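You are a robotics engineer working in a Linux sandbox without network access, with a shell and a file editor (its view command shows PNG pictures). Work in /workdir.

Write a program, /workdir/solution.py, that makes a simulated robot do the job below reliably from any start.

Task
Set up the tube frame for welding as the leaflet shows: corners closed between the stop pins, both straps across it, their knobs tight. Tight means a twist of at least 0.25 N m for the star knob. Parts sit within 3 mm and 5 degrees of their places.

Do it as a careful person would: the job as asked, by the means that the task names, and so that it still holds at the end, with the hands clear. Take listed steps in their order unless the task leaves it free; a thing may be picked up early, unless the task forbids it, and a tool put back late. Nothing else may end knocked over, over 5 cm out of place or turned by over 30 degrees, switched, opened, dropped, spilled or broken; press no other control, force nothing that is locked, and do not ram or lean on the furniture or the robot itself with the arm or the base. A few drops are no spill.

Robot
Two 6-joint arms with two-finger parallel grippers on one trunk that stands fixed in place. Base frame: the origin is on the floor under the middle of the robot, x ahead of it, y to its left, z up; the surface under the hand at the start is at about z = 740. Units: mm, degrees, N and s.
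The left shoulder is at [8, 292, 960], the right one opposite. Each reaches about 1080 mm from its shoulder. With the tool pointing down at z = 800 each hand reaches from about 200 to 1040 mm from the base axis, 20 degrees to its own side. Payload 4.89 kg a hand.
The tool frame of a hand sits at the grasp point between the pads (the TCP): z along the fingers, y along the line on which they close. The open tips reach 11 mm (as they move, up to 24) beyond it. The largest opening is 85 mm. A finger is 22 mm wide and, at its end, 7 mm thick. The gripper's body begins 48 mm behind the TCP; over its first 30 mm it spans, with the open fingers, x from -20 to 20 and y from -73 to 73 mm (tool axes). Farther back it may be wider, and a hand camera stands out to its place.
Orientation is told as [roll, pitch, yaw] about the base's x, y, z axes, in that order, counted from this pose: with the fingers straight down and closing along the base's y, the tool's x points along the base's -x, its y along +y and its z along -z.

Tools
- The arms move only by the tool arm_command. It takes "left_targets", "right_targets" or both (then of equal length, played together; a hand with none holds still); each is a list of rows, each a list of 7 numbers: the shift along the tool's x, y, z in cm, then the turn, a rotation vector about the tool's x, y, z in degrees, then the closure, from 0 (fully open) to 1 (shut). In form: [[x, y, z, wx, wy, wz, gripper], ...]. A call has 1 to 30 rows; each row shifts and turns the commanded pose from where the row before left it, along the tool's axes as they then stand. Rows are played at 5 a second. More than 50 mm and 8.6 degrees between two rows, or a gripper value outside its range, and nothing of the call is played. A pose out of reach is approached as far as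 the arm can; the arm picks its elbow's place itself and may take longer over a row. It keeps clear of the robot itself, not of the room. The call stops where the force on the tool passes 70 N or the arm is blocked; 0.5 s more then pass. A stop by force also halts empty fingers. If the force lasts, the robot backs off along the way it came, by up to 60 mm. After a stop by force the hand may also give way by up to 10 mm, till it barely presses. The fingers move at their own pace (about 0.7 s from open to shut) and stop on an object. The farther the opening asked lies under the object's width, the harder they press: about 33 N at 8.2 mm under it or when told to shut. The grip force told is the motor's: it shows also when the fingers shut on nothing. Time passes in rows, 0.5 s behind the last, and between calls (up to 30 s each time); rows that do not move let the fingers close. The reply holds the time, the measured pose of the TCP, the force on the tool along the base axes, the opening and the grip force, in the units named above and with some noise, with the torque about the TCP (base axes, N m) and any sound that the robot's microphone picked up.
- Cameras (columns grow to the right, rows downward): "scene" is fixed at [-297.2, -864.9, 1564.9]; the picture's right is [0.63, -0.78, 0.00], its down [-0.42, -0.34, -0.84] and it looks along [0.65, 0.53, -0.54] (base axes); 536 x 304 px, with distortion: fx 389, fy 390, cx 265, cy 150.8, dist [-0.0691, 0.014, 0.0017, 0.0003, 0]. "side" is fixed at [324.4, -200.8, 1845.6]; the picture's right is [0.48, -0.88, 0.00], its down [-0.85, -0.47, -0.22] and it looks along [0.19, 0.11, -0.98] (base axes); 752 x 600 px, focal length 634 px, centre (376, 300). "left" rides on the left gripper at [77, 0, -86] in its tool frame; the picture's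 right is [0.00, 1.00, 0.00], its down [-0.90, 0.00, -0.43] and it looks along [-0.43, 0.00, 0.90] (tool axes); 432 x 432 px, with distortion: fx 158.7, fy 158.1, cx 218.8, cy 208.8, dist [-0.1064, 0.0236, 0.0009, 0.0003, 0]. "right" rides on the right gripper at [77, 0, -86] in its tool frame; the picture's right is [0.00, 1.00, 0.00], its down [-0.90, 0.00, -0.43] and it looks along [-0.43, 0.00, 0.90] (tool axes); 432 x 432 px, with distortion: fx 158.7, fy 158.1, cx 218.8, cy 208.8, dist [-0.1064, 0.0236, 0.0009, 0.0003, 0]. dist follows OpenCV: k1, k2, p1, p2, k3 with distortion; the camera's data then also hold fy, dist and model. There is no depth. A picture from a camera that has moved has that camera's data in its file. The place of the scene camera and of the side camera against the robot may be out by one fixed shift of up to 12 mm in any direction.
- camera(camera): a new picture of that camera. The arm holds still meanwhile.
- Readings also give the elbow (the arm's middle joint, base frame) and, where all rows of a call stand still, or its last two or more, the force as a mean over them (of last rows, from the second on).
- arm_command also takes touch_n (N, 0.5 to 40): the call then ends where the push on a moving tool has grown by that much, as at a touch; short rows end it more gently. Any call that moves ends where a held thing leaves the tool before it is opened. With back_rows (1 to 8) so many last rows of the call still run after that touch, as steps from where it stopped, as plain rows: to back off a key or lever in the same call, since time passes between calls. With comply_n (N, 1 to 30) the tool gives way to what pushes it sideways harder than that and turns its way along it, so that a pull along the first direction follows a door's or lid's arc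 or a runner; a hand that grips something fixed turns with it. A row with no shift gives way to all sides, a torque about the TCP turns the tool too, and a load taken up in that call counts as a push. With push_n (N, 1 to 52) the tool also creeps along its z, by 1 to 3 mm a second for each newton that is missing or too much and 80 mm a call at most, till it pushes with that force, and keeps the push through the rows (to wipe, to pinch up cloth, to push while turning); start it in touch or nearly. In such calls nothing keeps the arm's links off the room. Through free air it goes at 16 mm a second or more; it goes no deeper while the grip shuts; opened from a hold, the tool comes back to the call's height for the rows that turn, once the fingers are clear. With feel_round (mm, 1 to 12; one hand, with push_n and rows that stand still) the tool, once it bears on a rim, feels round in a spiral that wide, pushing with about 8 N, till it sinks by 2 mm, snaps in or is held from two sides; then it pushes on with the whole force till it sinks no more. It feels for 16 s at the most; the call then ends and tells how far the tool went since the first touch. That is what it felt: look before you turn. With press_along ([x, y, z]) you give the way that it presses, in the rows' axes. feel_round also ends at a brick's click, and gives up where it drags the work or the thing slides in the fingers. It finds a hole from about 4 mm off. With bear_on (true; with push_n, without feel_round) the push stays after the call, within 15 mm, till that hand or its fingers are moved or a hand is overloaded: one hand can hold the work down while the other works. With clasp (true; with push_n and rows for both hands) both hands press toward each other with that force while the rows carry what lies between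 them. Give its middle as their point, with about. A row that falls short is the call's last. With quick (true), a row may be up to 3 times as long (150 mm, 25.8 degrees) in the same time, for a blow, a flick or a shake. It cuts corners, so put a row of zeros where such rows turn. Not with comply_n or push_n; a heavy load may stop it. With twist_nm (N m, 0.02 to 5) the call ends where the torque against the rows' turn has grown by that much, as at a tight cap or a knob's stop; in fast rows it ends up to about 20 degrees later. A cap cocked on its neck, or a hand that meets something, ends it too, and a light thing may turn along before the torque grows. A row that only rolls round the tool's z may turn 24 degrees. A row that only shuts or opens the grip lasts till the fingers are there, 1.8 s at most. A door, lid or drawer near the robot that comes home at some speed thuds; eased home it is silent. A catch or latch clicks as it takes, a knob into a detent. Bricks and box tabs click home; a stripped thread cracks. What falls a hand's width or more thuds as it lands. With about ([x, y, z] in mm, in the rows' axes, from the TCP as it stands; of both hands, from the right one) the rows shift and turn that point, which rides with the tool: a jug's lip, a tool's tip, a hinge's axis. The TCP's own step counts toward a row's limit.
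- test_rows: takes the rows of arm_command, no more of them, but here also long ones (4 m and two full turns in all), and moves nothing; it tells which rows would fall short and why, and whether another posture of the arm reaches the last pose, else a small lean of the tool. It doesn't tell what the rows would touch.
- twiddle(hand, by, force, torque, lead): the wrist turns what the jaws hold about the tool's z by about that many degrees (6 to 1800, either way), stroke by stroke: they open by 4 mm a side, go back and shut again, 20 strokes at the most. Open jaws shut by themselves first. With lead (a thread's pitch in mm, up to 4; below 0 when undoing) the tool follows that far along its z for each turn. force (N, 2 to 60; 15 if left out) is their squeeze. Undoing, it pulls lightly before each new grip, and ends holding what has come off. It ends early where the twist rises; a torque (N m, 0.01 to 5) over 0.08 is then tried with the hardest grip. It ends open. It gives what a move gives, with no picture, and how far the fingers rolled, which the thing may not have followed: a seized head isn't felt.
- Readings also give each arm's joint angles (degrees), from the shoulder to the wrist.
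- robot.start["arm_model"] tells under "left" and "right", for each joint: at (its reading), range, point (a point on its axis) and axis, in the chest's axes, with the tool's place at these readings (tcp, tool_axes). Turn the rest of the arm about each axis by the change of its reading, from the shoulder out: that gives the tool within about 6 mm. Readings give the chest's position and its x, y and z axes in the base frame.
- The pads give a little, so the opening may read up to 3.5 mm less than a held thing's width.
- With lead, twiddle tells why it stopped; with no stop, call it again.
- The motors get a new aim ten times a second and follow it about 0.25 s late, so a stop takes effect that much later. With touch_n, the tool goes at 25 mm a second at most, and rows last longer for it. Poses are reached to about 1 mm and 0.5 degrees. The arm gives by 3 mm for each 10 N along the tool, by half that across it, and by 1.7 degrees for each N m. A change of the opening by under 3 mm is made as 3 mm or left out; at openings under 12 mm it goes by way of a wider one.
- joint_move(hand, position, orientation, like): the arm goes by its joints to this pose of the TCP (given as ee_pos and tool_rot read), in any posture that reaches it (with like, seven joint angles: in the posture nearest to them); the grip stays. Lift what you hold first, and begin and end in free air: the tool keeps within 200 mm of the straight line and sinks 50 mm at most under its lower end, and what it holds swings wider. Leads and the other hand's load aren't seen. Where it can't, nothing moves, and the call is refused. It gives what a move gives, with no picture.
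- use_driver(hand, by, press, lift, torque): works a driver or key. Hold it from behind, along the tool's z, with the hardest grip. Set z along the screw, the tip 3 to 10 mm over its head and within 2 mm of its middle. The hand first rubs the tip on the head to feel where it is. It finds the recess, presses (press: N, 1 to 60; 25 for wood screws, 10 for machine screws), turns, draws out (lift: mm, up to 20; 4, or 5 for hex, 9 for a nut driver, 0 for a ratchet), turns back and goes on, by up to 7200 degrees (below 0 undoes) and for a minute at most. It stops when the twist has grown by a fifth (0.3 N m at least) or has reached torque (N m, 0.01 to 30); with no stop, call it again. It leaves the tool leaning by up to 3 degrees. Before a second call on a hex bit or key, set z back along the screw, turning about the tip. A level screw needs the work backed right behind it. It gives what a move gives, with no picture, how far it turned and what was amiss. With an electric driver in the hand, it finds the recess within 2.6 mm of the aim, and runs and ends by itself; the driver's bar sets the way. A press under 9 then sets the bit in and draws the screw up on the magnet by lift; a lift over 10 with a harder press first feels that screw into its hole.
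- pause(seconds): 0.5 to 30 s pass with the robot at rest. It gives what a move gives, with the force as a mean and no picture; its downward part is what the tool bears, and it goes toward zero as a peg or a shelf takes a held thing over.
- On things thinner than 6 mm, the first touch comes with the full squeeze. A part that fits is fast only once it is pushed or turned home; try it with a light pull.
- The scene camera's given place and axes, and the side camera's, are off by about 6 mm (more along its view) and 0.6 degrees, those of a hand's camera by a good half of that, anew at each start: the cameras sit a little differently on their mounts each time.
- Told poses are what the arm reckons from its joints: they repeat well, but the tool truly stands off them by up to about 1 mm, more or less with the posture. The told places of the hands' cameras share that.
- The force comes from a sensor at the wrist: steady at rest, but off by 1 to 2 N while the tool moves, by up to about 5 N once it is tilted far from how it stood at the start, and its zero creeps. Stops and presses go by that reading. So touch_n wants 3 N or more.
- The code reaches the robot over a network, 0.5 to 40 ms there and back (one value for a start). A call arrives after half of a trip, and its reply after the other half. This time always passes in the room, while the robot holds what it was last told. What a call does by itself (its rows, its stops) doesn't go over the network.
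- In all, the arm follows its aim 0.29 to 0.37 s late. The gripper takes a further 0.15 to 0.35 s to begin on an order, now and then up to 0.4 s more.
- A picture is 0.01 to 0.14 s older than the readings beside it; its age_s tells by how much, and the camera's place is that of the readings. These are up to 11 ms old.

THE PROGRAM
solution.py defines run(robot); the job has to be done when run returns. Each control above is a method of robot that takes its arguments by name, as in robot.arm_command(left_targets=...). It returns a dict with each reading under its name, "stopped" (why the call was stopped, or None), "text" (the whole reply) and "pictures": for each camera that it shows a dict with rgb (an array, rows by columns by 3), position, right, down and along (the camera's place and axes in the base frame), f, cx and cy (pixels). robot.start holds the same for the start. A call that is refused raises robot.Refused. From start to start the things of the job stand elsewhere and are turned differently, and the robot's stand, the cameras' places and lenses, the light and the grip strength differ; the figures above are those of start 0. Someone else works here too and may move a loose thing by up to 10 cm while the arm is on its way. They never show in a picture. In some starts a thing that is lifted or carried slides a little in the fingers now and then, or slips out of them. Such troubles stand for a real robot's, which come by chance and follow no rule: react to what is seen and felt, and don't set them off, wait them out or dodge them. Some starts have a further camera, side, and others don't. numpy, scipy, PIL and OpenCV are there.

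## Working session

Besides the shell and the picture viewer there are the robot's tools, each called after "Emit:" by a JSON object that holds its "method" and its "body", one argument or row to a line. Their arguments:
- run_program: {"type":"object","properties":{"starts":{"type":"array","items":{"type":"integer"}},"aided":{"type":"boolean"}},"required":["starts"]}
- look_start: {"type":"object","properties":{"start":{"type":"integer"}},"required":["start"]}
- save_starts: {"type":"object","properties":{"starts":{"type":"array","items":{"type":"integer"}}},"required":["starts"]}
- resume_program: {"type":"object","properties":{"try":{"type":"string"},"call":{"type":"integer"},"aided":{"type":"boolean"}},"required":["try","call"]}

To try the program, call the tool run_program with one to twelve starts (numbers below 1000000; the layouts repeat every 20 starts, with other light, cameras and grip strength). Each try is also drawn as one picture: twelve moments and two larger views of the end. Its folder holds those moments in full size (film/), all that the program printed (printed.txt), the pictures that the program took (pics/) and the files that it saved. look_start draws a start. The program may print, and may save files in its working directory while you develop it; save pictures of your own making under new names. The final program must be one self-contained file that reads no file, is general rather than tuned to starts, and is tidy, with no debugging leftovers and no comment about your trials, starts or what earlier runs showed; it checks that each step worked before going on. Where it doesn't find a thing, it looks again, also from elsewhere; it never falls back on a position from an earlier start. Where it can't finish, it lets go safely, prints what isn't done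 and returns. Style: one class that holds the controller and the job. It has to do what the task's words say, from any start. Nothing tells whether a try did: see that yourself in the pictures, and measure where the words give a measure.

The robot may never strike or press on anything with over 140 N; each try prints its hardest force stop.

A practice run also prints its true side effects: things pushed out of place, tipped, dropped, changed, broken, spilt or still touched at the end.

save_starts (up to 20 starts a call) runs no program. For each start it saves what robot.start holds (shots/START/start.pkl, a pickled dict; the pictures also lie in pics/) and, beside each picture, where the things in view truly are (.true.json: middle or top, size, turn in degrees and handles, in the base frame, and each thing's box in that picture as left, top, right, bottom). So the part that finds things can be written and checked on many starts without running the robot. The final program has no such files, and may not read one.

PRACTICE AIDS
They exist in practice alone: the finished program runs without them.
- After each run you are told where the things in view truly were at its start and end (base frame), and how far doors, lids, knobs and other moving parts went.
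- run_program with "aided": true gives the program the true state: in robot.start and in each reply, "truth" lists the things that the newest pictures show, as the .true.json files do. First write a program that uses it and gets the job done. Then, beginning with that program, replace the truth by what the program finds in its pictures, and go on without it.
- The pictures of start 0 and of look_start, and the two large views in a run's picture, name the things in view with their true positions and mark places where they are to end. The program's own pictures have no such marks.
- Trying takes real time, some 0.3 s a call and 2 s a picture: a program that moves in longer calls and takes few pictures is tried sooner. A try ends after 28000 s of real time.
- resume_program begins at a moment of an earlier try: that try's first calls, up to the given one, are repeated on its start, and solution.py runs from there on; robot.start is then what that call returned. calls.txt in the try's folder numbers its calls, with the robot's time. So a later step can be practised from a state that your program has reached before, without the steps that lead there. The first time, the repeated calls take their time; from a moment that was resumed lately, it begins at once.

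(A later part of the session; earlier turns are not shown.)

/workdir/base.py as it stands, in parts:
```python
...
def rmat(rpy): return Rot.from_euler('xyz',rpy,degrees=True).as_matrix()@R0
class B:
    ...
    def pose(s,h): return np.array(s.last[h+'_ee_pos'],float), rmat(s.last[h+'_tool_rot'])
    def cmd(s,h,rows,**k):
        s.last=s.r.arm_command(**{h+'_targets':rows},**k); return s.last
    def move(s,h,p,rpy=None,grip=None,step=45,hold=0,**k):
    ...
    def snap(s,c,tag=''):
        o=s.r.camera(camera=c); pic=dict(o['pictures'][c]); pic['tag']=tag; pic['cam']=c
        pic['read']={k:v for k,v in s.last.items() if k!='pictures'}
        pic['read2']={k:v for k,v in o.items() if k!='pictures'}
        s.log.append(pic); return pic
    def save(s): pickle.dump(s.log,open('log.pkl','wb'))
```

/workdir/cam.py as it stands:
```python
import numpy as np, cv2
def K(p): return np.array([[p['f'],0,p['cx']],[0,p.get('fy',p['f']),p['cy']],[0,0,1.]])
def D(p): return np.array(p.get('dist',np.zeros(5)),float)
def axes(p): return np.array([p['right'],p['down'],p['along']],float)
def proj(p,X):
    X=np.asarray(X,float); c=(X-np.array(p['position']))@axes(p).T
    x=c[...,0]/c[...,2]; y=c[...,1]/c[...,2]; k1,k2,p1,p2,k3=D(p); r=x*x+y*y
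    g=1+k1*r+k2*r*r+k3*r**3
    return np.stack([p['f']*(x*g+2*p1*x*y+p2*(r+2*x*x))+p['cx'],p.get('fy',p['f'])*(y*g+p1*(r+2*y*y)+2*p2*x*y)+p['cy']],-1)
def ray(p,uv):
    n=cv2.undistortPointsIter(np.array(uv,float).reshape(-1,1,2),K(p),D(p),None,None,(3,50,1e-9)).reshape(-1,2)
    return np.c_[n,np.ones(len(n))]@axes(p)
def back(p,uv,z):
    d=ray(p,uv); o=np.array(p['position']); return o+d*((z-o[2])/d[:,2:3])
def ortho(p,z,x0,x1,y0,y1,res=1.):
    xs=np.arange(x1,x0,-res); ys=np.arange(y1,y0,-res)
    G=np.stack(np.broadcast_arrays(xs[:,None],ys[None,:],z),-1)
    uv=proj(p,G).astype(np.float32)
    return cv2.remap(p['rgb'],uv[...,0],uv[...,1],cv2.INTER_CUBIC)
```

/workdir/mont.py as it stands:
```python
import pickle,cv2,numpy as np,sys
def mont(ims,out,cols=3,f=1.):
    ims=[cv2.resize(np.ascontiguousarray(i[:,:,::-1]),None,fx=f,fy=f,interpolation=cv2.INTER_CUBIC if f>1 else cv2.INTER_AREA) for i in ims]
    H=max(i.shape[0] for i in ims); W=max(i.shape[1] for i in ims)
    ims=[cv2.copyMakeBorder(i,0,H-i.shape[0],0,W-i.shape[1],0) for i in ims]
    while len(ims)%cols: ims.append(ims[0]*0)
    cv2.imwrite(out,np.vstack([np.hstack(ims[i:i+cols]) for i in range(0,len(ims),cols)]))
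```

View /workdir/v/a.png

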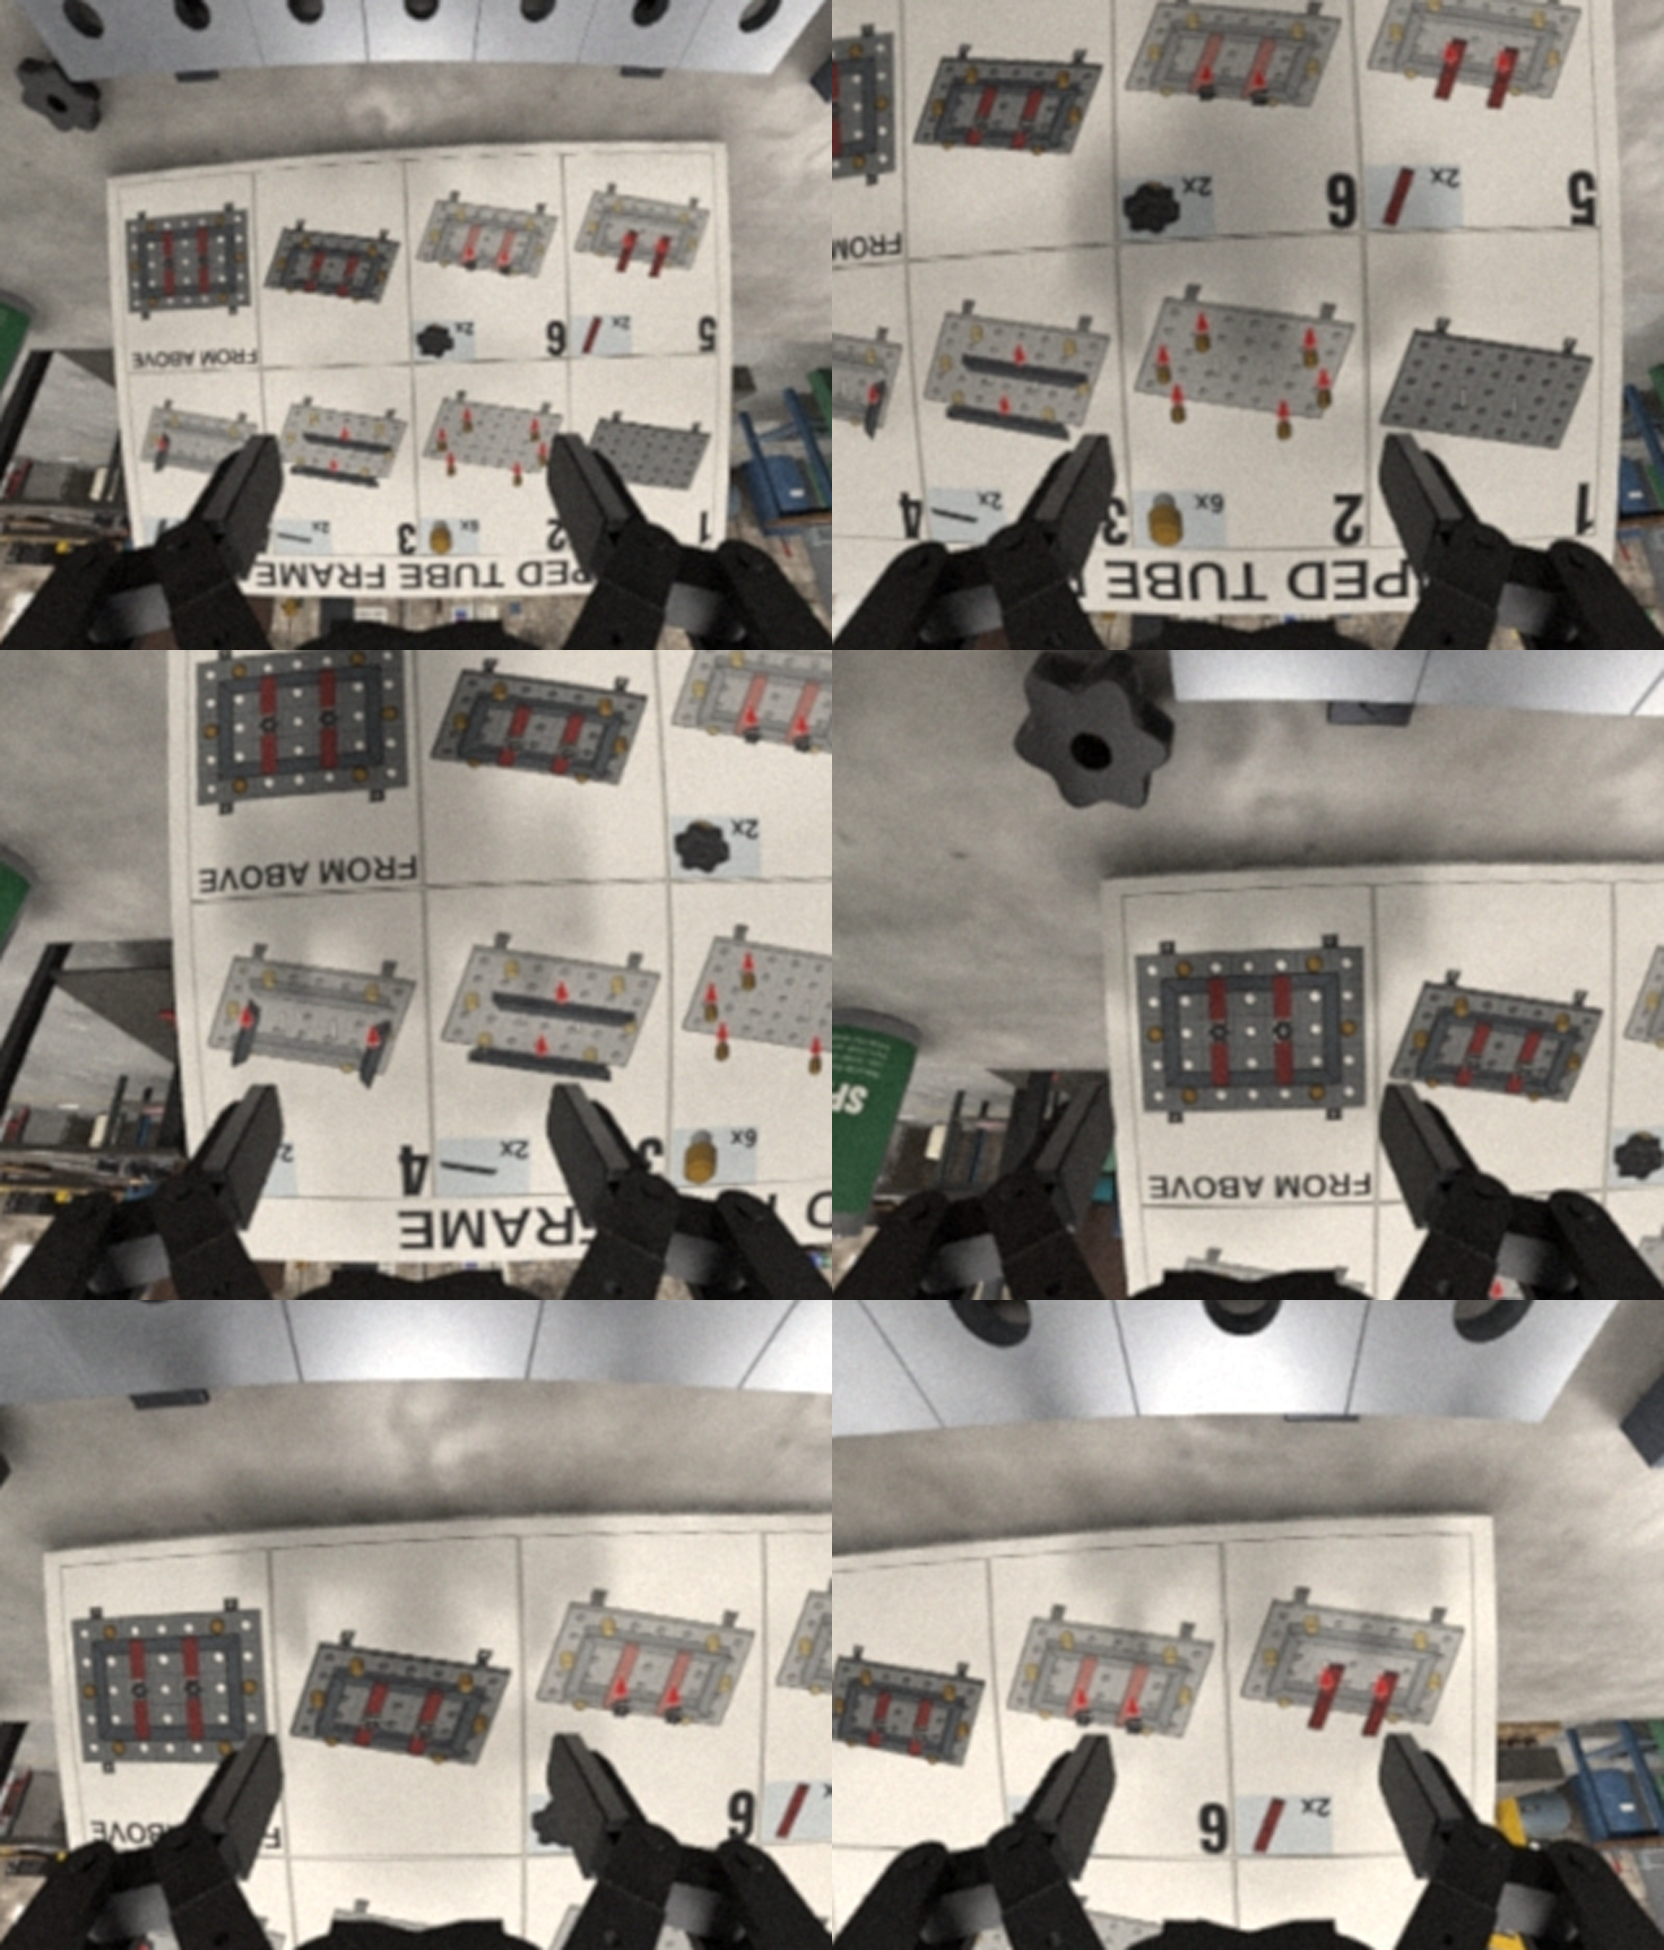

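```bash
cd /workdir; python3 -c "
from mont import *
L=pickle.load(open('runs/003_start5/log.pkl','rb'))
mont([p['rgb'][0:330] for p in L[6:]],'v/a.png',3,1.45)
"; head -c 2800 runs/003_start5/printed.txt | tail -c 900
```

```text
, 751.0], 'size': [41.0, 37.0, 23.0], 'yaw': 118.0, 'tilt': 0, 'foot_top_z': [740.0, 763.0]}, {'name': 'leaflet', 'centre': [904.0, -144.0, 873.0], 'size': [420.0, 193.0, 265.0], 'yaw': -87.0, 'tilt': 0, 'foot_top_z': [740.0, 1005.0]}]
move left [ 550  300 1020] [0, 0, 0] -> [549.4, 300.3, 1019.9] [-0.2, 0.0, 0.0] F [0.3, -0.3, 0.0] T [0.06, 0.03, 0.0] op 85.0 0.0 None t 1.8
move right [ 700 -200 1020] [0, -38, 0] -> [699.6, -199.8, 1020.0] [0.0, -37.8, 0.0] F [-0.4, 1.2, -0.4] T [-0.09, -0.18, -0.1] op 85.0 0.0 None t 3.5
time_s: 3.5
left_ee_pos: [550.1, 300.6, 1019.9]
left_tool_rot: [0.0, 0.0, 0.0]
left_contact_force: [0.3, -0.5, -0.1]
left_wrist_torque: [0.07, 0.04, 0.01]
left_opening: 85.0
left_finger_force: 0.2
left_joint angles: [-1.7, 1.9, 0.0, 106.4, 108.3, 90.0, -1.7]
left_elbow: [73.8, 412.9, 1384.9]
right_ee_pos: [699.6, -199.8, 1020.0]
right_tool_rot: [0.0, -37.8, 0.0]
right_
```

View /workdir/v/a.png

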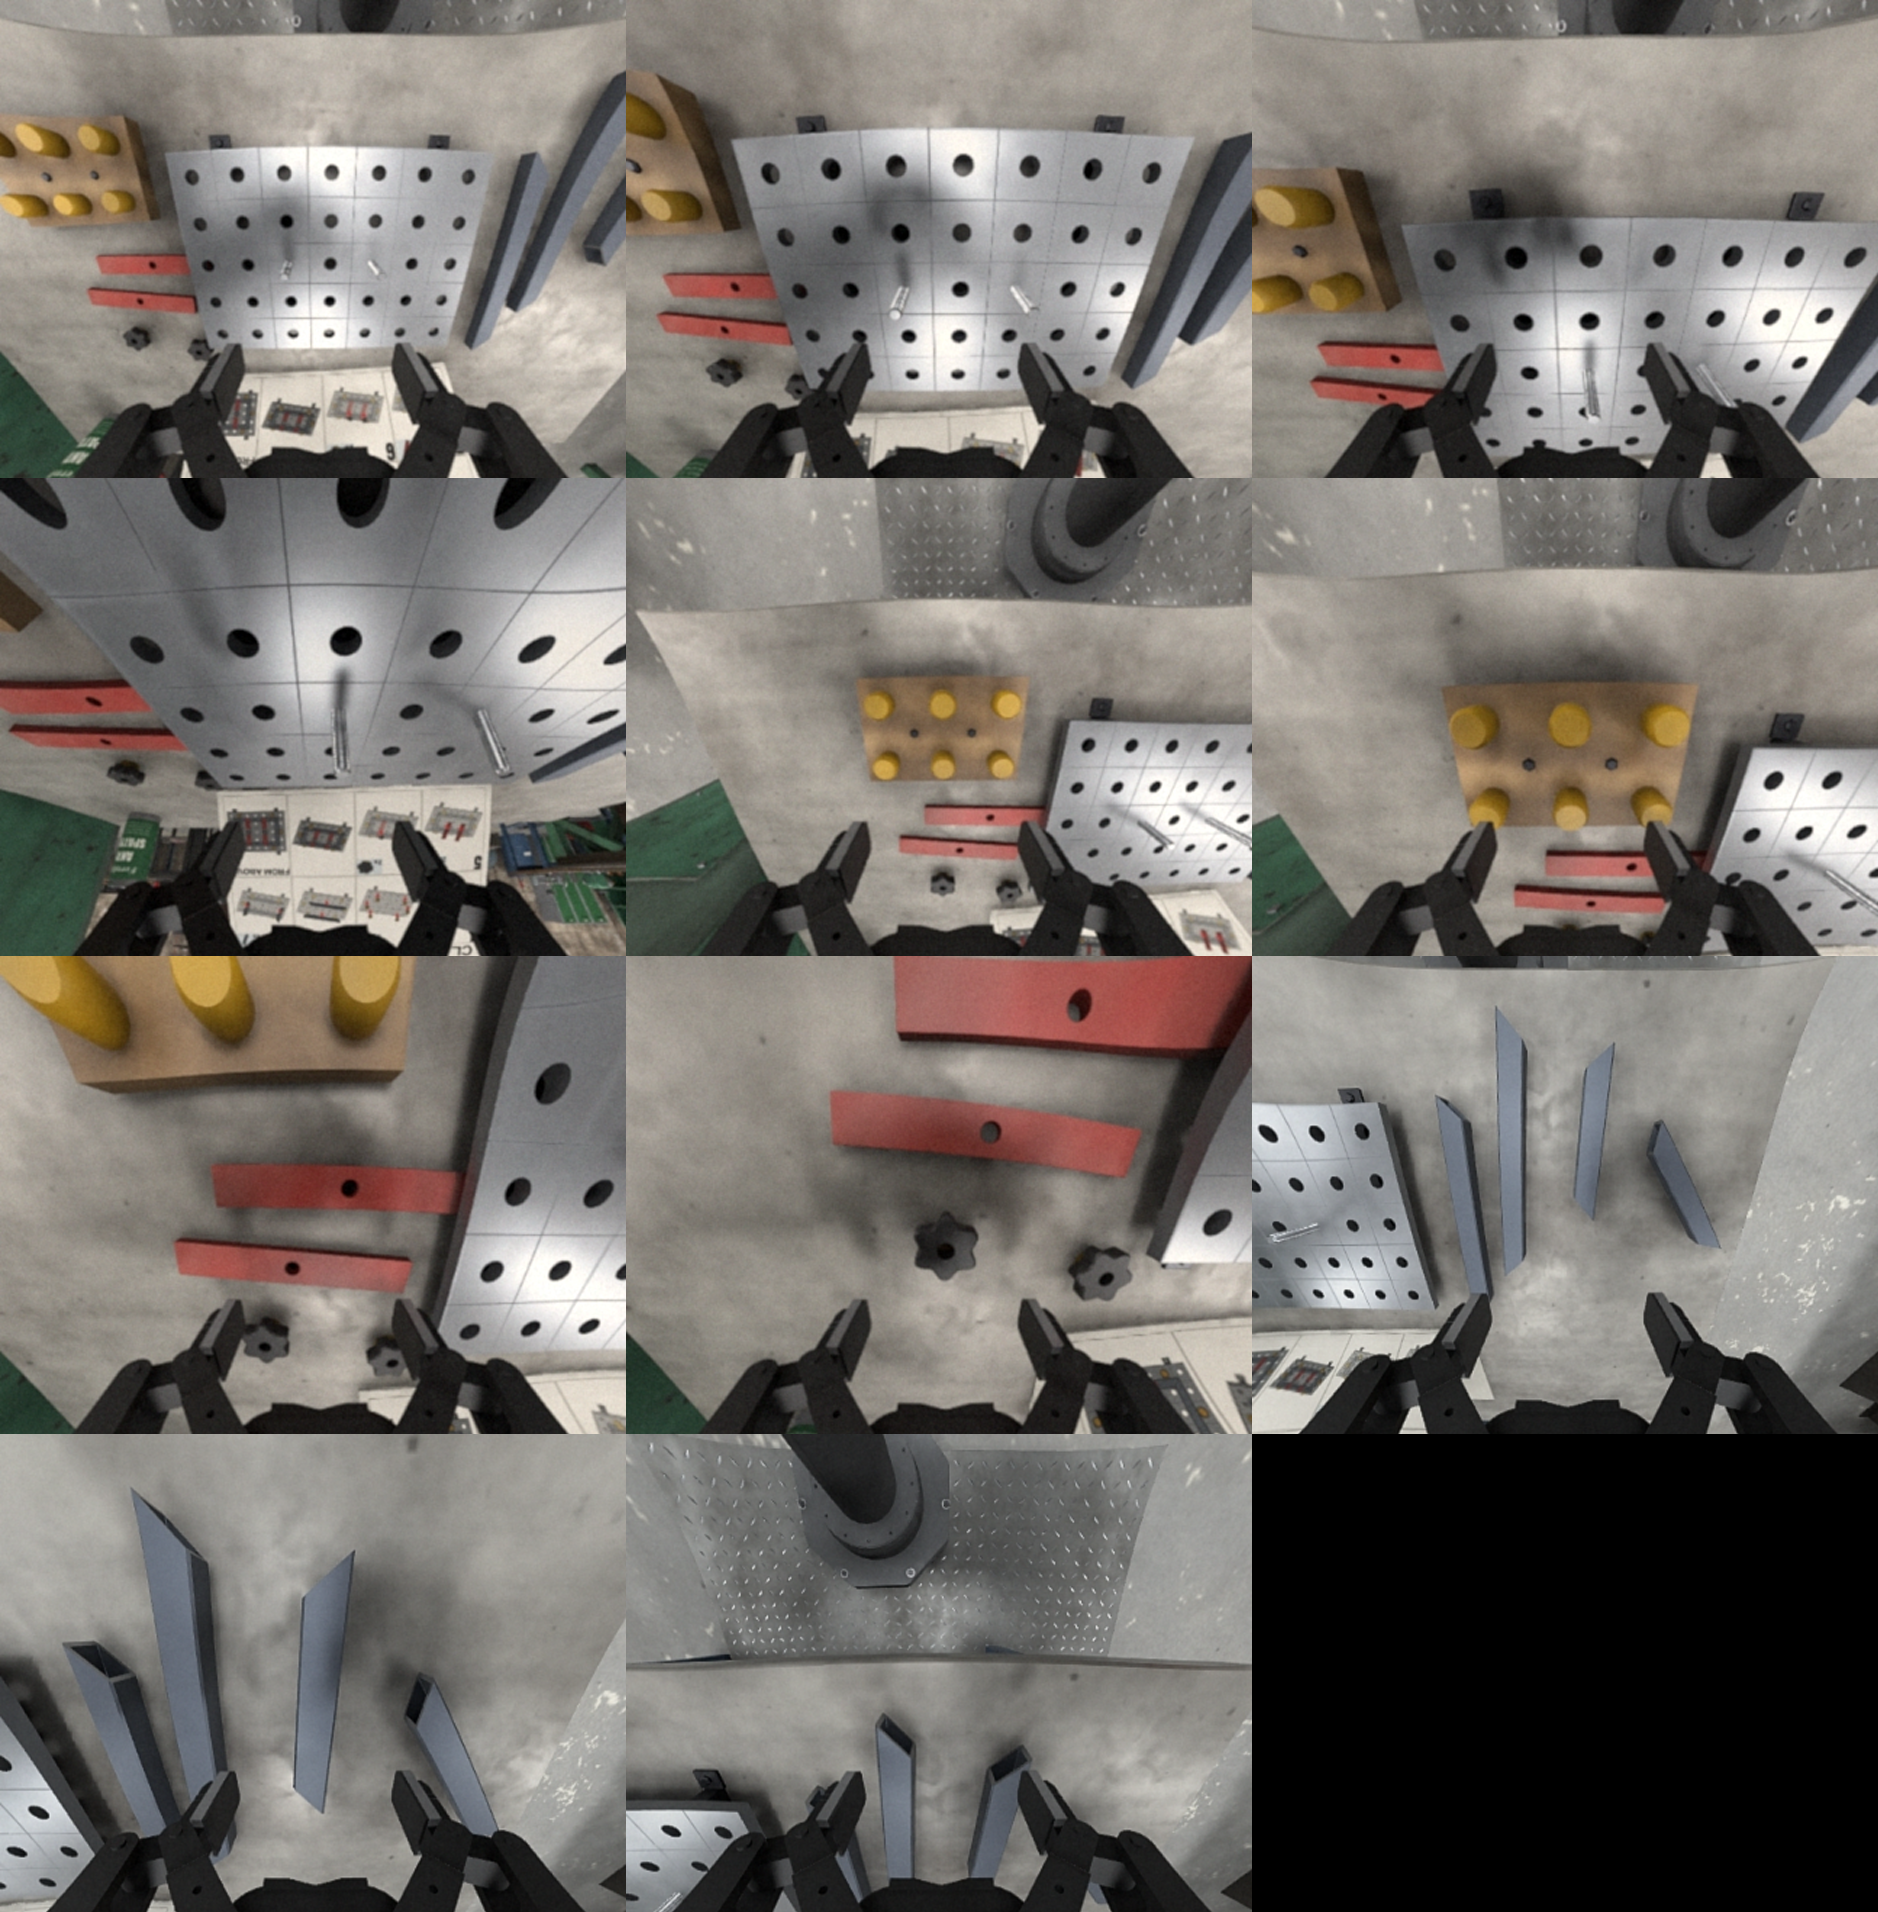

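```bash
cd /workdir; python3 -c "
from mont import *
from cam import *
from base import *
np.set_printoptions(suppress=True,precision=2)
L=pickle.load(open('runs/003_start5/log.pkl','rb'))
print(L[0]['read2'].keys()); print(L[0]['read2']['text'])
for p in L:
    h=p['cam']; r=p['read2'] if h+'_ee_pos' in p['read2'] else p['read']
    R=rmat(r[h+'_tool_rot']); print(h,R.T@(p['position']-np.array(r[h+'_ee_pos'])), np.degrees(Rot.from_matrix(R.T@axes(p).T).as_rotvec()),p['age_s'],np.array(r[h+'_ee_pos'])-p['read'][h+'_ee_pos'])
for s in range(0,20,2):
    r=pickle.load(open(f'shots/{s}/start.pkl','rb'))
    print(s,end=' ')
    for h in ('left','right'):
        p=r['pictures'][h];R=rmat(r[h+'_tool_rot']); print(R.T@(p['position']-np.array(r[h+'_ee_pos'])), np.degrees(Rot.from_matrix(R.T@axes(p).T).as_rotvec()),end=' ')
    print()
"
```

```text
dict_keys(['stopped', 'text', 'taken', 'truth'])
taken
right [ 75.55  -1.1  -84.78] [-19.89 -20.    88.32] 0.028 [0. 0. 0.]
right [ 75.59  -1.   -84.96] [-19.95 -20.04  88.28] 0.043 [0. 0. 0.]
right [ 75.41  -0.86 -84.8 ] [-19.94 -20.04  88.35] 0.025 [0. 0. 0.]
right [ 75.7   -1.36 -85.02] [-20.   -19.98  88.3 ] 0.04 [0. 0. 0.]
right [ 75.56  -0.93 -84.93] [-19.95 -19.98  88.29] 0.023 [0. 0. 0.]
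right [ 75.49  -1.45 -84.78] [-20.01 -20.    88.29] 0.048 [0. 0. 0.]
right [ 75.56  -0.92 -85.07] [-19.89 -20.08  88.3 ] 0.029 [0. 0. 0.]
right [ 75.5   -1.13 -84.8 ] [-19.91 -20.02  88.38] 0.045 [0. 0. 0.]
right [ 75.44  -1.18 -84.71] [-19.87 -20.05  88.3 ] 0.028 [0. 0. 0.]
right [ 75.7   -1.5  -84.95] [-19.96 -20.05  88.29] 0.017 [0. 0. 0.]
right [ 75.76  -1.25 -85.07] [-19.85 -20.01  88.38] 0.031 [0. 0. 0.]
right [ 75.5   -0.85 -85.17] [-19.91 -20.05  88.36] 0.047 [0. 0. 0.]
right [ 75.55  -1.   -84.67] [-19.92 -20.08  88.37] 0.039 [0. 0. 0.]
right [ 75.45  -1.16 -84.84] [-19.89 -20.04  88.37] 0.021 [0. 0. 0.]
left [ 77.65  -0.85 -87.17] [-19.88 -20.03  88.37] 0.029 [0. 0. 0.]
left [ 77.3  -0.7 -87.1] [-19.86 -20.06  88.32] 0.044 [0. 0. 0.]
left [ 77.55  -0.9  -87.14] [-19.96 -20.02  88.36] 0.026 [0. 0. 0.]
0 [ 77.7  -0.6 -87.3] [-20.   -20.07  88.42] [ 76.5  -1.2 -85.9] [-20.08 -20.1   88.36] 
2 [ 77.6  -1.  -87.3] [-19.96 -19.97  88.34] [ 76.1  -1.1 -85.9] [-20.04 -19.9   88.35] 
4 [ 77.6   -0.55 -87.1 ] [-19.95 -19.98  88.34] [ 76.05  -0.92 -85.63] [-19.9 -20.   88.4] 
6 [ 77.8   -0.75 -87.2 ] [-19.94 -19.99  88.39] [ 76.   -1.1 -85.7] [-19.99 -20.03  88.4 ] 
8 [ 77.45  -0.66 -87.14] [-19.85 -19.94  88.43] [ 74.7   -1.06 -83.  ] [-19.92 -19.99  88.38] 
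10 [ 77.4  -1.  -87. ] [-19.97 -20.03  88.41] [ 75.85  -1.1  -86.13] [-19.94 -19.99  88.42] 
12 [ 77.45  -1.   -87.04] [-19.96 -19.89  88.36] [ 76.15  -1.08 -85.97] [-20.   -19.9   88.38] 
14 [ 77.4  -0.9 -87.3] [-19.93 -19.92  88.46] [ 76.2  -1.1 -85.8] [-19.96 -19.88  88.42] 
16 [ 77.2  -0.9 -87. ] [-19.97 -20.02  88.33] [ 75.95  -1.03 -86.27] [-19.99 -20.05  88.34] 
18 [ 77.8  -1.  -87.1] [-19.96 -20.04  88.35] [ 76.1   -1.12 -85.9 ] [-19.99 -20.07  88.42] 
```

```bash
cd /workdir; cat base.py > solution.py; cat >> solution.py <<'E'
def run(robot):
    b=B(robot)
    b.move('left',[550,400,1020],[0,0,0])
    c=np.array([600,-155,0.])
    for h in ('right','left'):
        for d,rpy in [((20,0,930),(0,0,0)),((40,0,870),(0,0,0)),((0,30,880),(0,0,75)),((0,-30,880),(0,0,-75)),((-20,0,880),(0,22,0)),((20,0,880),(20,0,0)),((20,0,880),(-20,0,0)),((60,80,860),(0,0,0)),((60,-80,860),(0,0,0))]:
            b.move(h,c+d,list(rpy),hold=1); b.snap(h,'cal')
        print('repeat')
        for i in range(4): b.move(h,c+(0,0,900),[0,0,0])
        print('zero rows')
        for i in range(4):
            o=b.cmd(h,[[0,0,0,0,0,0,0]]); print(o[h+'_ee_pos'],o[h+'_tool_rot'])
        print('pause')
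        for i in range(4):
            o=robot.pause(seconds=1.); print(o[h+'_ee_pos'],o[h+'_tool_rot'],o[h+'_contact_force'],o[h+'_wrist_torque'])
        print('small steps')
        for i in range(6):
            o=b.cmd(h,[[0,0.03,0,0,0,0,0]]); print(o[h+'_ee_pos'],o[h+'_tool_rot'])
        for i in range(6):
            o=b.cmd(h,[[0,-0.03,0,0,0,0,0]]); print(o[h+'_ee_pos'],o[h+'_tool_rot'])
        for i in range(6):
            o=b.cmd(h,[[0,0,0.5,0,0,0,0]]); print(o[h+'_ee_pos'],o[h+'_tool_rot'])
        if h=='right':
            for g in (.2,.4,.5,.6,.7,.85,1,0):
                o=b.cmd(h,[[0,0,0,0,0,0,g]]); print(g,o[h+'_ee_pos'],o[h+'_tool_rot'],o[h+'_opening'],o[h+'_finger_force'],o['time_s']); p=b.snap(h,'grip'); print(p['position'])
            b.move(h,[550,-500,1020],[0,0,0])
    b.save()
E
```

```text
(no output)
```

Emit:
{"method": "run_program", "body": {
  "starts": [5],
  "aided": true
}}

```text
start 5: the program ran to its end; ended at 119 s after 114 calls; force stops 0; side effects: none; picture: runs/004_start5/film.png
truly, at the start (base frame, mm): stop pin middle [475.0, -382.0, 766.0], turned -90.0 degrees; stop pin middle [475.0, -440.0, 766.0], turned -90.0 degrees; stop pin middle [475.0, -498.0, 766.0], turned -90.0 degrees; stop pin middle [535.0, -382.0, 766.0], turned -90.0 degrees; stop pin middle [535.0, -440.0, 766.0], turned -90.0 degrees; stop pin middle [535.0, -498.0, 766.0], turned -90.0 degrees; long mitered tube middle [622.0, 101.0, 752.0], turned -1.0 degrees; short mitered tube middle [530.0, 245.0, 752.0], turned 175.0 degrees; long mitered tube middle [555.0, 161.0, 752.0], turned -4.0 degrees; short mitered tube middle [588.0, 356.0, 752.0], turned -145.0 degrees; clamp strap middle [618.0, -381.0, 745.0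], turned -92.0 degrees; clamp strap middle [673.0, -418.0, 745.0], turned -96.0 degrees; star knob middle [756.0, -340.0, 751.0], turned -93.0 degrees; star knob middle [735.0, -443.0, 751.0], turned 118.0 degrees; leaflet middle [904.0, -144.0, 873.0], turned -87.0 degrees
truly, at the end (base frame, mm): stop pin middle [475.0, -382.0, 766.0], turned -90.0 degrees; stop pin middle [475.0, -440.0, 766.0], turned -90.0 degrees; stop pin middle [475.0, -498.0, 766.0], turned -90.0 degrees; stop pin middle [535.0, -382.0, 766.0], turned -90.0 degrees; stop pin middle [535.0, -440.0, 766.0], turned -90.0 degrees; stop pin middle [535.0, -498.0, 766.0], turned -90.0 degrees; long mitered tube middle [622.0, 101.0, 752.0], turned -1.0 degrees; short mitered tube middle [530.0, 245.0, 752.0], turned 175.0 degrees; long mitered tube middle [555.0, 161.0, 752.0], turned -4.0 degrees; short mitered tube middle [588.0, 356.0, 752.0], turned -145.0 degrees; clamp strap middle [618.0, -381.0, 745.0], turned -92.0 degrees; clamp strap middle [673.0, -418.0, 745.0], turned -96.0 degrees; star knob middle [756.0, -340.0, 751.0], turned -93.0 degrees; star knob middle [735.0, -443.0, 751.0], turned 118.0 degrees; leaflet middle [904.0, -144.0, 873.0], turned -87.0 degrees
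2, 22.1, 0.3] F [0.7, -1.2, -0.3] T [0.16, 0.1, -0.05] op 85.0 0.0 None t 82.1
move left [ 620. -155.  880.] [20, 0, 0] -> [619.9, -155.2, 879.6] [19.8, 0.0, -0.1] F [0.2, 0.5, -0.4] T [-0.05, 0.03, 0.0] op 85.0 0.0 None t 83.8
move left [ 620. -155.  880.] [-20, 0, 0] -> [619.5, -154.9, 880.8] [-19.8, -0.2, 0.1] F [-0.1, -0.2, 0.5] T [0.05, 0.0, 0.02] op 85.0 0.0 None t 85.7
move left [660. -75. 860.] [0, 0, 0] -> [660.9, -75.8, 860.3] [-0.3, -0.1, 0.0] F [0.3, -0.2, 0.2] T [0.04, 0.06, 0.01] op 85.0 0.1 None t 87.2
move left [ 660. -235.  860.] [0, 0, 0] -> [659.1, -234.2, 858.5] [0.0, 0.0, 0.0] F [0.1, 0.2, 0.2] T [-0.03, 0.05, 0.01] op 85.0 0.1 None t 89.0
repeat
move left [ 600. -155.  900.] [0, 0, 0] -> [599.9, -155.0, 900.0] [-0.2, -0.2, 0.0] F [0.2, -0.1, 0.4] T [0.03, 0.03, 0.01] op 85.0 0.0 None t 90.3
move left [ 600. -155.  900.] [0, 0, 0] -> [600.1, -155.1, 900.5] [0.2, 0.2, 0.0] F [0.1, -0.7, -0.2] T [0.1, 0.01, 0.0] op 85.0 0.0 None t 91.2
move left [ 600. -155.  900.] [0, 0, 0] -> [600.1, -155.2, 900.4] [0.2, 0.2, 0.0] F [0.3, -0.5, -0.2] T [0.08, 0.04, 0.0] op 85.0 0.1 None t 92.1
move left [ 600. -155.  900.] [0, 0, 0] -> [600.3, -155.3, 899.4] [-0.1, -0.1, 0.0] F [0.1, -0.1, -0.1] T [0.02, 0.02, -0.01] op 85.0 0.1 None t 93.0
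zero rows
[600.2, -155.2, 899.4] [-0.1, -0.1, 0.0]
[600.2, -155.2, 899.4] [-0.1, -0.1, 0.0]
[600.2, -155.2, 899.4] [-0.1, -0.1, 0.0]
[600.2, -155.2, 899.4] [-0.1, -0.1, 0.0]
pause
[600.2, -155.2, 899.4] [-0.1, -0.1, 0.0] [0.3, -0.1, 0.1] [0.02, 0.05, 0.0]
[600.2, -155.2, 899.4] [-0.1, -0.1, 0.0] [0.2, -0.2, 0.0] [0.04, 0.04, 0.0]
[600.2, -155.2, 899.4] [-0.1, -0.1, 0.0] [0.2, -0.2, 0.0] [0.03, 0.04, 0.0]
[600.2, -155.2, 899.4] [-0.1, -0.1, 0.0] [0.1, -0.2, 0.1] [0.04, 0.03, 0.01]
small steps
[600.2, -155.2, 899.4] [-0.1, -0.1, 0.0]
[601.0, -154.4, 899.4] [-0.1, -0.1, 0.0]
[601.0, -154.4, 899.5] [-0.1, -0.1, 0.0]
[600.1, -153.7, 899.4] [-0.1, -0.1, 0.0]
[600.2, -153.7, 899.5] [-0.1, -0.1, 0.0]
[600.2, -153.7, 899.5] [-0.1, -0.1, 0.0]
[600.2, -153.7, 899.5] [-0.1, -0.1, 0.0]
[600.2, -153.7, 899.5] [-0.1, -0.1, 0.0]
[600.2, -153.7, 899.5] [-0.1, -0.1, 0.0]
[600.2, -153.7, 899.4] [-0.1, -0.1, 0.0]
[600.1, -154.7, 899.6] [-0.1, -0.1, 0.0]
[600.0, -154.8, 899.7] [-0.1, -0.1, 0.0]
[599.8, -154.8, 894.7] [-0.1, -0.1, 0.0]
[600.0, -155.1, 889.7] [-0.1, -0.1, 0.0]
[600.1, -155.0, 884.5] [-0.1, -0.1, 0.0]
[600.1, -154.9, 879.6] [-0.1, -0.1, 0.0]
[600.2, -155.0, 874.6] [-0.1, -0.1, 0.0]
[600.3, -155.0, 869.5] [-0.1, -0.1, 0.0]
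```

```bash
cd /workdir; cut -c1-125 runs/004*/printed.txt
```

```text
move left [ 550  400 1020] [0, 0, 0] -> [549.6, 400.3, 1019.8] [-0.2, 0.0, 0.0] F [-0.2, -0.5, 0.3] T [0.09, -0.02, 0.02] op 
move right [ 620. -155.  930.] [0, 0, 0] -> [619.7, -155.1, 929.5] [-0.2, -0.1, -0.1] F [-0.2, -0.8, 0.5] T [0.11, -0.05, 0.0
move right [ 640. -155.  870.] [0, 0, 0] -> [640.1, -155.1, 870.2] [-0.1, -0.1, -0.1] F [-0.5, 0.1, 1.0] T [-0.03, -0.09, 0.0
move right [ 600. -125.  880.] [0, 0, 75] -> [599.3, -125.5, 880.6] [0.3, -0.1, 75.0] F [0.4, -0.1, 0.5] T [0.04, 0.02, -0.01
move right [ 600. -185.  880.] [0, 0, -75] -> [601.2, -184.6, 880.6] [0.4, 0.1, -74.7] F [0.2, 0.2, 0.3] T [-0.02, 0.01, 0.0]
move right [ 580. -155.  880.] [0, 22, 0] -> [579.7, -155.1, 878.9] [0.0, 22.4, 0.0] F [0.2, -0.5, 1.1] T [0.06, 0.0, -0.03] 
move right [ 620. -155.  880.] [20, 0, 0] -> [619.9, -155.4, 880.2] [20.2, 0.0, -0.1] F [-1.2, -0.7, -0.5] T [0.15, -0.17, -0
move right [ 620. -155.  880.] [-20, 0, 0] -> [620.0, -154.3, 881.0] [-20.1, -0.2, 0.1] F [0.1, 0.7, 0.1] T [-0.11, -0.01, 0.
move right [660. -75. 860.] [0, 0, 0] -> [659.4, -74.8, 859.7] [0.0, 0.1, 0.1] F [-0.1, 0.2, 0.2] T [-0.03, -0.02, 0.01] op 8
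move right [ 660. -235.  860.] [0, 0, 0] -> [660.0, -235.8, 860.1] [0.0, 0.1, 0.1] F [-0.5, 0.6, 0.2] T [-0.08, -0.06, -0.03]
repeat
move right [ 600. -155.  900.] [0, 0, 0] -> [600.0, -154.4, 900.0] [-0.1, 0.0, 0.1] F [-0.1, -0.2, 0.0] T [0.04, -0.03, -0.01
move right [ 600. -155.  900.] [0, 0, 0] -> [600.2, -154.6, 899.6] [0.0, 0.1, 0.1] F [0.4, -0.2, 0.0] T [0.04, 0.04, -0.01] o
move right [ 600. -155.  900.] [0, 0, 0] -> [600.2, -155.7, 900.4] [0.0, 0.1, -0.4] F [0.2, 0.1, -0.3] T [-0.01, 0.03, -0.02]
move right [ 600. -155.  900.] [0, 0, 0] -> [599.9, -154.9, 900.1] [0.4, -0.3, 0.1] F [0.6, -0.2, 0.0] T [0.04, 0.08, -0.01] 
zero rows
[600.0, -154.9, 900.0] [0.4, -0.3, 0.1]
[600.0, -154.9, 900.1] [0.4, -0.3, 0.1]
[600.0, -154.9, 900.1] [0.4, -0.3, 0.1]
[600.0, -154.9, 900.1] [0.4, -0.3, 0.1]
pause
[600.0, -154.9, 900.1] [0.4, -0.3, 0.1] [0.4, -0.5, 0.0] [0.08, 0.04, -0.01]
[600.0, -154.9, 900.1] [0.4, -0.3, 0.1] [0.7, -0.2, -0.1] [0.03, 0.1, -0.02]
[600.0, -154.9, 900.1] [0.4, -0.3, 0.1] [0.5, 0.0, -0.1] [0.01, 0.06, -0.01]
[600.0, -154.9, 900.1] [0.4, -0.3, 0.1] [0.3, -0.3, 0.2] [0.05, 0.04, 0.0]
small steps
[600.0, -154.9, 900.1] [0.4, -0.3, 0.1]
[600.0, -154.9, 900.1] [0.4, -0.3, 0.1]
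[600.5, -154.2, 900.2] [0.4, -0.3, 0.1]
[599.7, -153.5, 900.1] [0.4, -0.3, 0.1]
[599.7, -153.5, 900.2] [0.4, -0.3, 0.1]
[599.7, -153.5, 900.1] [0.4, -0.3, 0.1]
[599.7, -153.5, 900.2] [0.4, -0.3, 0.1]
[599.7, -153.5, 900.1] [0.4, -0.3, 0.1]
[599.7, -153.5, 900.1] [0.4, -0.3, 0.1]
[600.3, -154.0, 900.1] [0.4, -0.3, 0.1]
[599.9, -154.5, 900.0] [0.4, -0.3, 0.1]
[599.8, -154.4, 899.9] [0.4, -0.3, 0.1]
[599.9, -154.6, 895.1] [0.4, -0.2, 0.1]
[599.8, -154.5, 890.0] [0.4, -0.3, 0.1]
[599.9, -154.7, 885.0] [0.4, -0.3, 0.1]
[600.0, -154.6, 879.7] [0.4, -0.2, 0.1]
[600.2, -154.4, 874.6] [0.4, -0.3, 0.1]
[599.8, -154.5, 869.9] [0.4, -0.2, 0.1]
0.2 [599.8, -154.5, 870.0] [0.4, -0.2, 0.1] 67.9 0.1 54.4
[ 524.1 -156.3  954.3]
0.4 [599.8, -154.5, 869.9] [0.4, -0.2, 0.1] 51.1 0.0 55.7
[ 524.1 -156.3  954.3]
0.5 [599.8, -154.5, 869.9] [0.4, -0.2, 0.1] 42.1 0.1 56.8
[ 524.1 -156.3  954.3]
0.6 [599.8, -154.5, 869.9] [0.4, -0.2, 0.1] 33.9 0.1 58.1
[ 524.2 -156.3  954.3]
0.7 [599.8, -154.5, 869.9] [0.4, -0.2, 0.1] 25.4 0.1 59.4
[ 524.1 -156.3  954.3]
0.85 [599.8, -154.5, 869.9] [0.4, -0.2, 0.1] 13.3 0.0 60.8
[ 524.1 -156.3  954.3]
1 [599.8, -154.5, 870.0] [0.4, -0.2, 0.1] 0.0 19.9 62.1
[ 524.1 -156.3  954.3]
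0 [599.8, -154.5, 869.9] [0.4, -0.2, 0.1] 84.6 0.1 64.0
[ 524.2 -156.3  954.3]
move right [ 550 -500 1020] [0, 0, 0] -> [550.0, -499.7, 1021.2] [-0.2, -0.3, 0.1] F [0.1, 0.1, -0.3] T [-0.01, 0.03, 0.0] op
move left [ 620. -155.  930.] [0, 0, 0] -> [619.7, -155.5, 930.1] [0.0, 0.0, 0.0] F [0.1, 0.4, 0.0] T [-0.05, 0.02, 0.01] op 
move left [ 640. -155.  870.] [0, 0, 0] -> [640.4, -154.2, 870.0] [0.0, 0.0, 0.0] F [-0.5, 0.2, 0.3] T [-0.04, -0.07, 0.0] op
move left [ 600. -125.  880.] [0, 0, 75] -> [599.7, -125.6, 880.3] [-0.2, 0.0, 75.1] F [-0.1, 0.0, 0.2] T [0.01, -0.01, 0.02]
move left [ 600. -185.  880.] [0, 0, -75] -> [600.5, -184.6, 880.4] [-0.2, 0.1, -75.2] F [0.5, 0.1, 0.1] T [-0.01, 0.09, -0.0
move left [ 580. -155.  880.] [0, 22, 0] -> [580.1, -155.3, 879.9] [0.2, 22.1, 0.3] F [0.7, -1.2, -0.3] T [0.16, 0.1, -0.05] 
move left [ 620. -155.  880.] [20, 0, 0] -> [619.9, -155.2, 879.6] [19.8, 0.0, -0.1] F [0.2, 0.5, -0.4] T [-0.05, 0.03, 0.0] 
move left [ 620. -155.  880.] [-20, 0, 0] -> [619.5, -154.9, 880.8] [-19.8, -0.2, 0.1] F [-0.1, -0.2, 0.5] T [0.05, 0.0, 0.02
move left [660. -75. 860.] [0, 0, 0] -> [660.9, -75.8, 860.3] [-0.3, -0.1, 0.0] F [0.3, -0.2, 0.2] T [0.04, 0.06, 0.01] op 85
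move left [ 660. -235.  860.] [0, 0, 0] -> [659.1, -234.2, 858.5] [0.0, 0.0, 0.0] F [0.1, 0.2, 0.2] T [-0.03, 0.05, 0.01] op 
repeat
move left [ 600. -155.  900.] [0, 0, 0] -> [599.9, -155.0, 900.0] [-0.2, -0.2, 0.0] F [0.2, -0.1, 0.4] T [0.03, 0.03, 0.01] o
move left [ 600. -155.  900.] [0, 0, 0] -> [600.1, -155.1, 900.5] [0.2, 0.2, 0.0] F [0.1, -0.7, -0.2] T [0.1, 0.01, 0.0] op 8
move left [ 600. -155.  900.] [0, 0, 0] -> [600.1, -155.2, 900.4] [0.2, 0.2, 0.0] F [0.3, -0.5, -0.2] T [0.08, 0.04, 0.0] op 
move left [ 600. -155.  900.] [0, 0, 0] -> [600.3, -155.3, 899.4] [-0.1, -0.1, 0.0] F [0.1, -0.1, -0.1] T [0.02, 0.02, -0.01]
zero rows
[600.2, -155.2, 899.4] [-0.1, -0.1, 0.0]
[600.2, -155.2, 899.4] [-0.1, -0.1, 0.0]
[600.2, -155.2, 899.4] [-0.1, -0.1, 0.0]
[600.2, -155.2, 899.4] [-0.1, -0.1, 0.0]
pause
[600.2, -155.2, 899.4] [-0.1, -0.1, 0.0] [0.3, -0.1, 0.1] [0.02, 0.05, 0.0]
[600.2, -155.2, 899.4] [-0.1, -0.1, 0.0] [0.2, -0.2, 0.0] [0.04, 0.04, 0.0]
[600.2, -155.2, 899.4] [-0.1, -0.1, 0.0] [0.2, -0.2, 0.0] [0.03, 0.04, 0.0]
[600.2, -155.2, 899.4] [-0.1, -0.1, 0.0] [0.1, -0.2, 0.1] [0.04, 0.03, 0.01]
small steps
[600.2, -155.2, 899.4] [-0.1, -0.1, 0.0]
[601.0, -154.4, 899.4] [-0.1, -0.1, 0.0]
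[601.0, -154.4, 899.5] [-0.1, -0.1, 0.0]
[600.1, -153.7, 899.4] [-0.1, -0.1, 0.0]
[600.2, -153.7, 899.5] [-0.1, -0.1, 0.0]
[600.2, -153.7, 899.5] [-0.1, -0.1, 0.0]
[600.2, -153.7, 899.5] [-0.1, -0.1, 0.0]
[600.2, -153.7, 899.5] [-0.1, -0.1, 0.0]
[600.2, -153.7, 899.5] [-0.1, -0.1, 0.0]
[600.2, -153.7, 899.4] [-0.1, -0.1, 0.0]
[600.1, -154.7, 899.6] [-0.1, -0.1, 0.0]
[600.0, -154.8, 899.7] [-0.1, -0.1, 0.0]
[599.8, -154.8, 894.7] [-0.1, -0.1, 0.0]
[600.0, -155.1, 889.7] [-0.1, -0.1, 0.0]
[600.1, -155.0, 884.5] [-0.1, -0.1, 0.0]
[600.1, -154.9, 879.6] [-0.1, -0.1, 0.0]
[600.2, -155.0, 874.6] [-0.1, -0.1, 0.0]
[600.3, -155.0, 869.5] [-0.1, -0.1, 0.0]
```

```bash
cd /workdir; cat > vis0.py <<'E'
import numpy as np, cv2, pickle
from types import SimpleNamespace as NS
from scipy.spatial.transform import Rotation as Rot
from scipy.optimize import least_squares
from scipy import ndimage as ndi
np.set_printoptions(suppress=True,precision=2,linewidth=170)
def rz(d): return Rot.from_euler('z',d,degrees=True).as_matrix()
def view(pic,m=np.zeros(6)):
    A=Rot.from_matrix(np.array([pic['right'],pic['down'],pic['along']],float).T).as_matrix()
    return NS(pic=pic,rgb=pic['rgb'].astype(np.float32),R=A@Rot.from_rotvec(m[3:6],degrees=True).as_matrix(),p=np.array(pic['position'],float)+A@m[:3],
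      f=np.array([pic['f'],pic.get('fy',pic['f'])]),c=np.array([pic['cx'],pic['cy']]),d=np.array(pic.get('dist',np.zeros(5)),float))
def project(v,X):
    c=(np.asarray(X,float)-v.p)@v.R; z=np.maximum(c[...,2],1e-3)
    x,y=c[...,0]/z,c[...,1]/z; r=np.minimum(x*x+y*y,9); k1,k2,p1,p2,k3=v.d
    g=1+r*(k1+r*(k2+r*k3))
    return np.stack([x*g+2*p1*x*y+p2*(r+2*x*x),y*g+p1*(r+2*y*y)+2*p2*x*y],-1)*v.f+v.c
def sample(img,uv,it=cv2.INTER_LINEAR):
    uv=np.clip(uv,-9,9999).astype(np.float32)
    return cv2.remap(img,uv[...,0],uv[...,1],it,borderMode=cv2.BORDER_REPLICATE)
def clear(v,uv):
    return (uv[...,0]>3)&(uv[...,0]<428)&(uv[...,1]>3)&((uv[...,1]<228)|((uv[...,1]<268)&((abs(abs(uv[...,0]-219)-68)>28))))
HOLES=np.array([(x,y,0) for x in range(-100,101,50) for y in range(-150,151,50) if not(x==0 and abs(y)==50)],float)
def holes(v,pose):
    a=np.arange(24)*np.pi/12; d=np.c_[np.cos(a),np.sin(a),0*a]; rs=np.arange(3,13.01,.25); g=v.rgb.mean(2); out=[]
    for i,h in enumerate(HOLES):
        c=pose[:3]+rz(pose[3])@h
        if not clear(v,project(v,c+12*d)).all(): continue
        for it in range(3):
            P=sample(g,project(v,c+d[:,None]*rs[None,:,None]),cv2.INTER_CUBIC)
            G=ndi.gaussian_filter1d(P,2.5,axis=1,order=1); k=G[:,1:-1].argmax(1)+1; j=np.arange(24)
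            l,m,n=G[j,k-1],G[j,k],G[j,k+1]; r=rs[k]+.25*np.clip(.5*(l-n)/(l-2*m+n-1e-9),-1,1)
            A=np.c_[d[:,:2],np.ones(24)]; s=np.linalg.lstsq(A,r,rcond=None)[0]; c=c+[s[0],s[1],0]
        e=np.std(A@s-r)
        if e<.5 and 7<s[2]<9.5: out.append((i,*project(v,c),s[2],e))
    return np.array(out)
E
cat > t1.py <<'E'
from vis0 import *
L=pickle.load(open('runs/004_start5/log.pkl','rb'))
for h in ('right','left'):
    P=[p for p in L if p['cam']==h and p['tag']=='cal']
    x=np.r_[600,-150,768,0,np.zeros(6)]
    for it in range(4):
        O=[holes(view(p,x[4:]),x[:4]) for p in P]
        def res(x,sep=False):
            r=[]
            for p,o in zip(P,O):
                if not len(o): continue
                v=view(p,x[4:10])
                if len(x)>10: v.c=v.c+x[10:12]; v.f=v.f+x[12:14]
                r.append((project(v,x[:3]+HOLES[o[:,0].astype(int)]@rz(x[3]).T)-o[:,1:3]).ravel())
            return r if sep else np.concatenate(r)
        s=least_squares(res,x,loss='soft_l1',f_scale=.3); x=s.x
        print(h,[len(o) for o in O],x,s.fun.std())
    print([r.std().round(2) for r in res(x,True)],[o[:,3].mean().round(2) for o in O])
    s=least_squares(res,np.r_[x,0,0,0,0],loss='soft_l1',f_scale=.3); print(s.x,s.fun.std())
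    for p,o in zip(P,O):
        v=view(p,x[4:])
        s=least_squares(lambda y:(project(v,y[:3]+Rot.from_rotvec(y[3:],degrees=True).apply(HOLES[o[:,0].astype(int)]))-o[:,1:3]).ravel(),np.r_[x[:3],0,0,x[3]])
        print('  ',p['read'][h+'_tool_rot'],s.x,s.fun.std().round(3))
E
python3 t1.py
```

```text
Traceback (most recent call last):
  File "/workdir/t1.py", line 16, in <module>
    s=least_squares(res,x,loss='soft_l1',f_scale=.3); x=s.x
  File "/workdir/t1.py", line 15, in res
    return r if sep else np.concatenate(r)
                         ~~~~~~~~~~~~~~^^^
ValueError: need at least one array to concatenate
```

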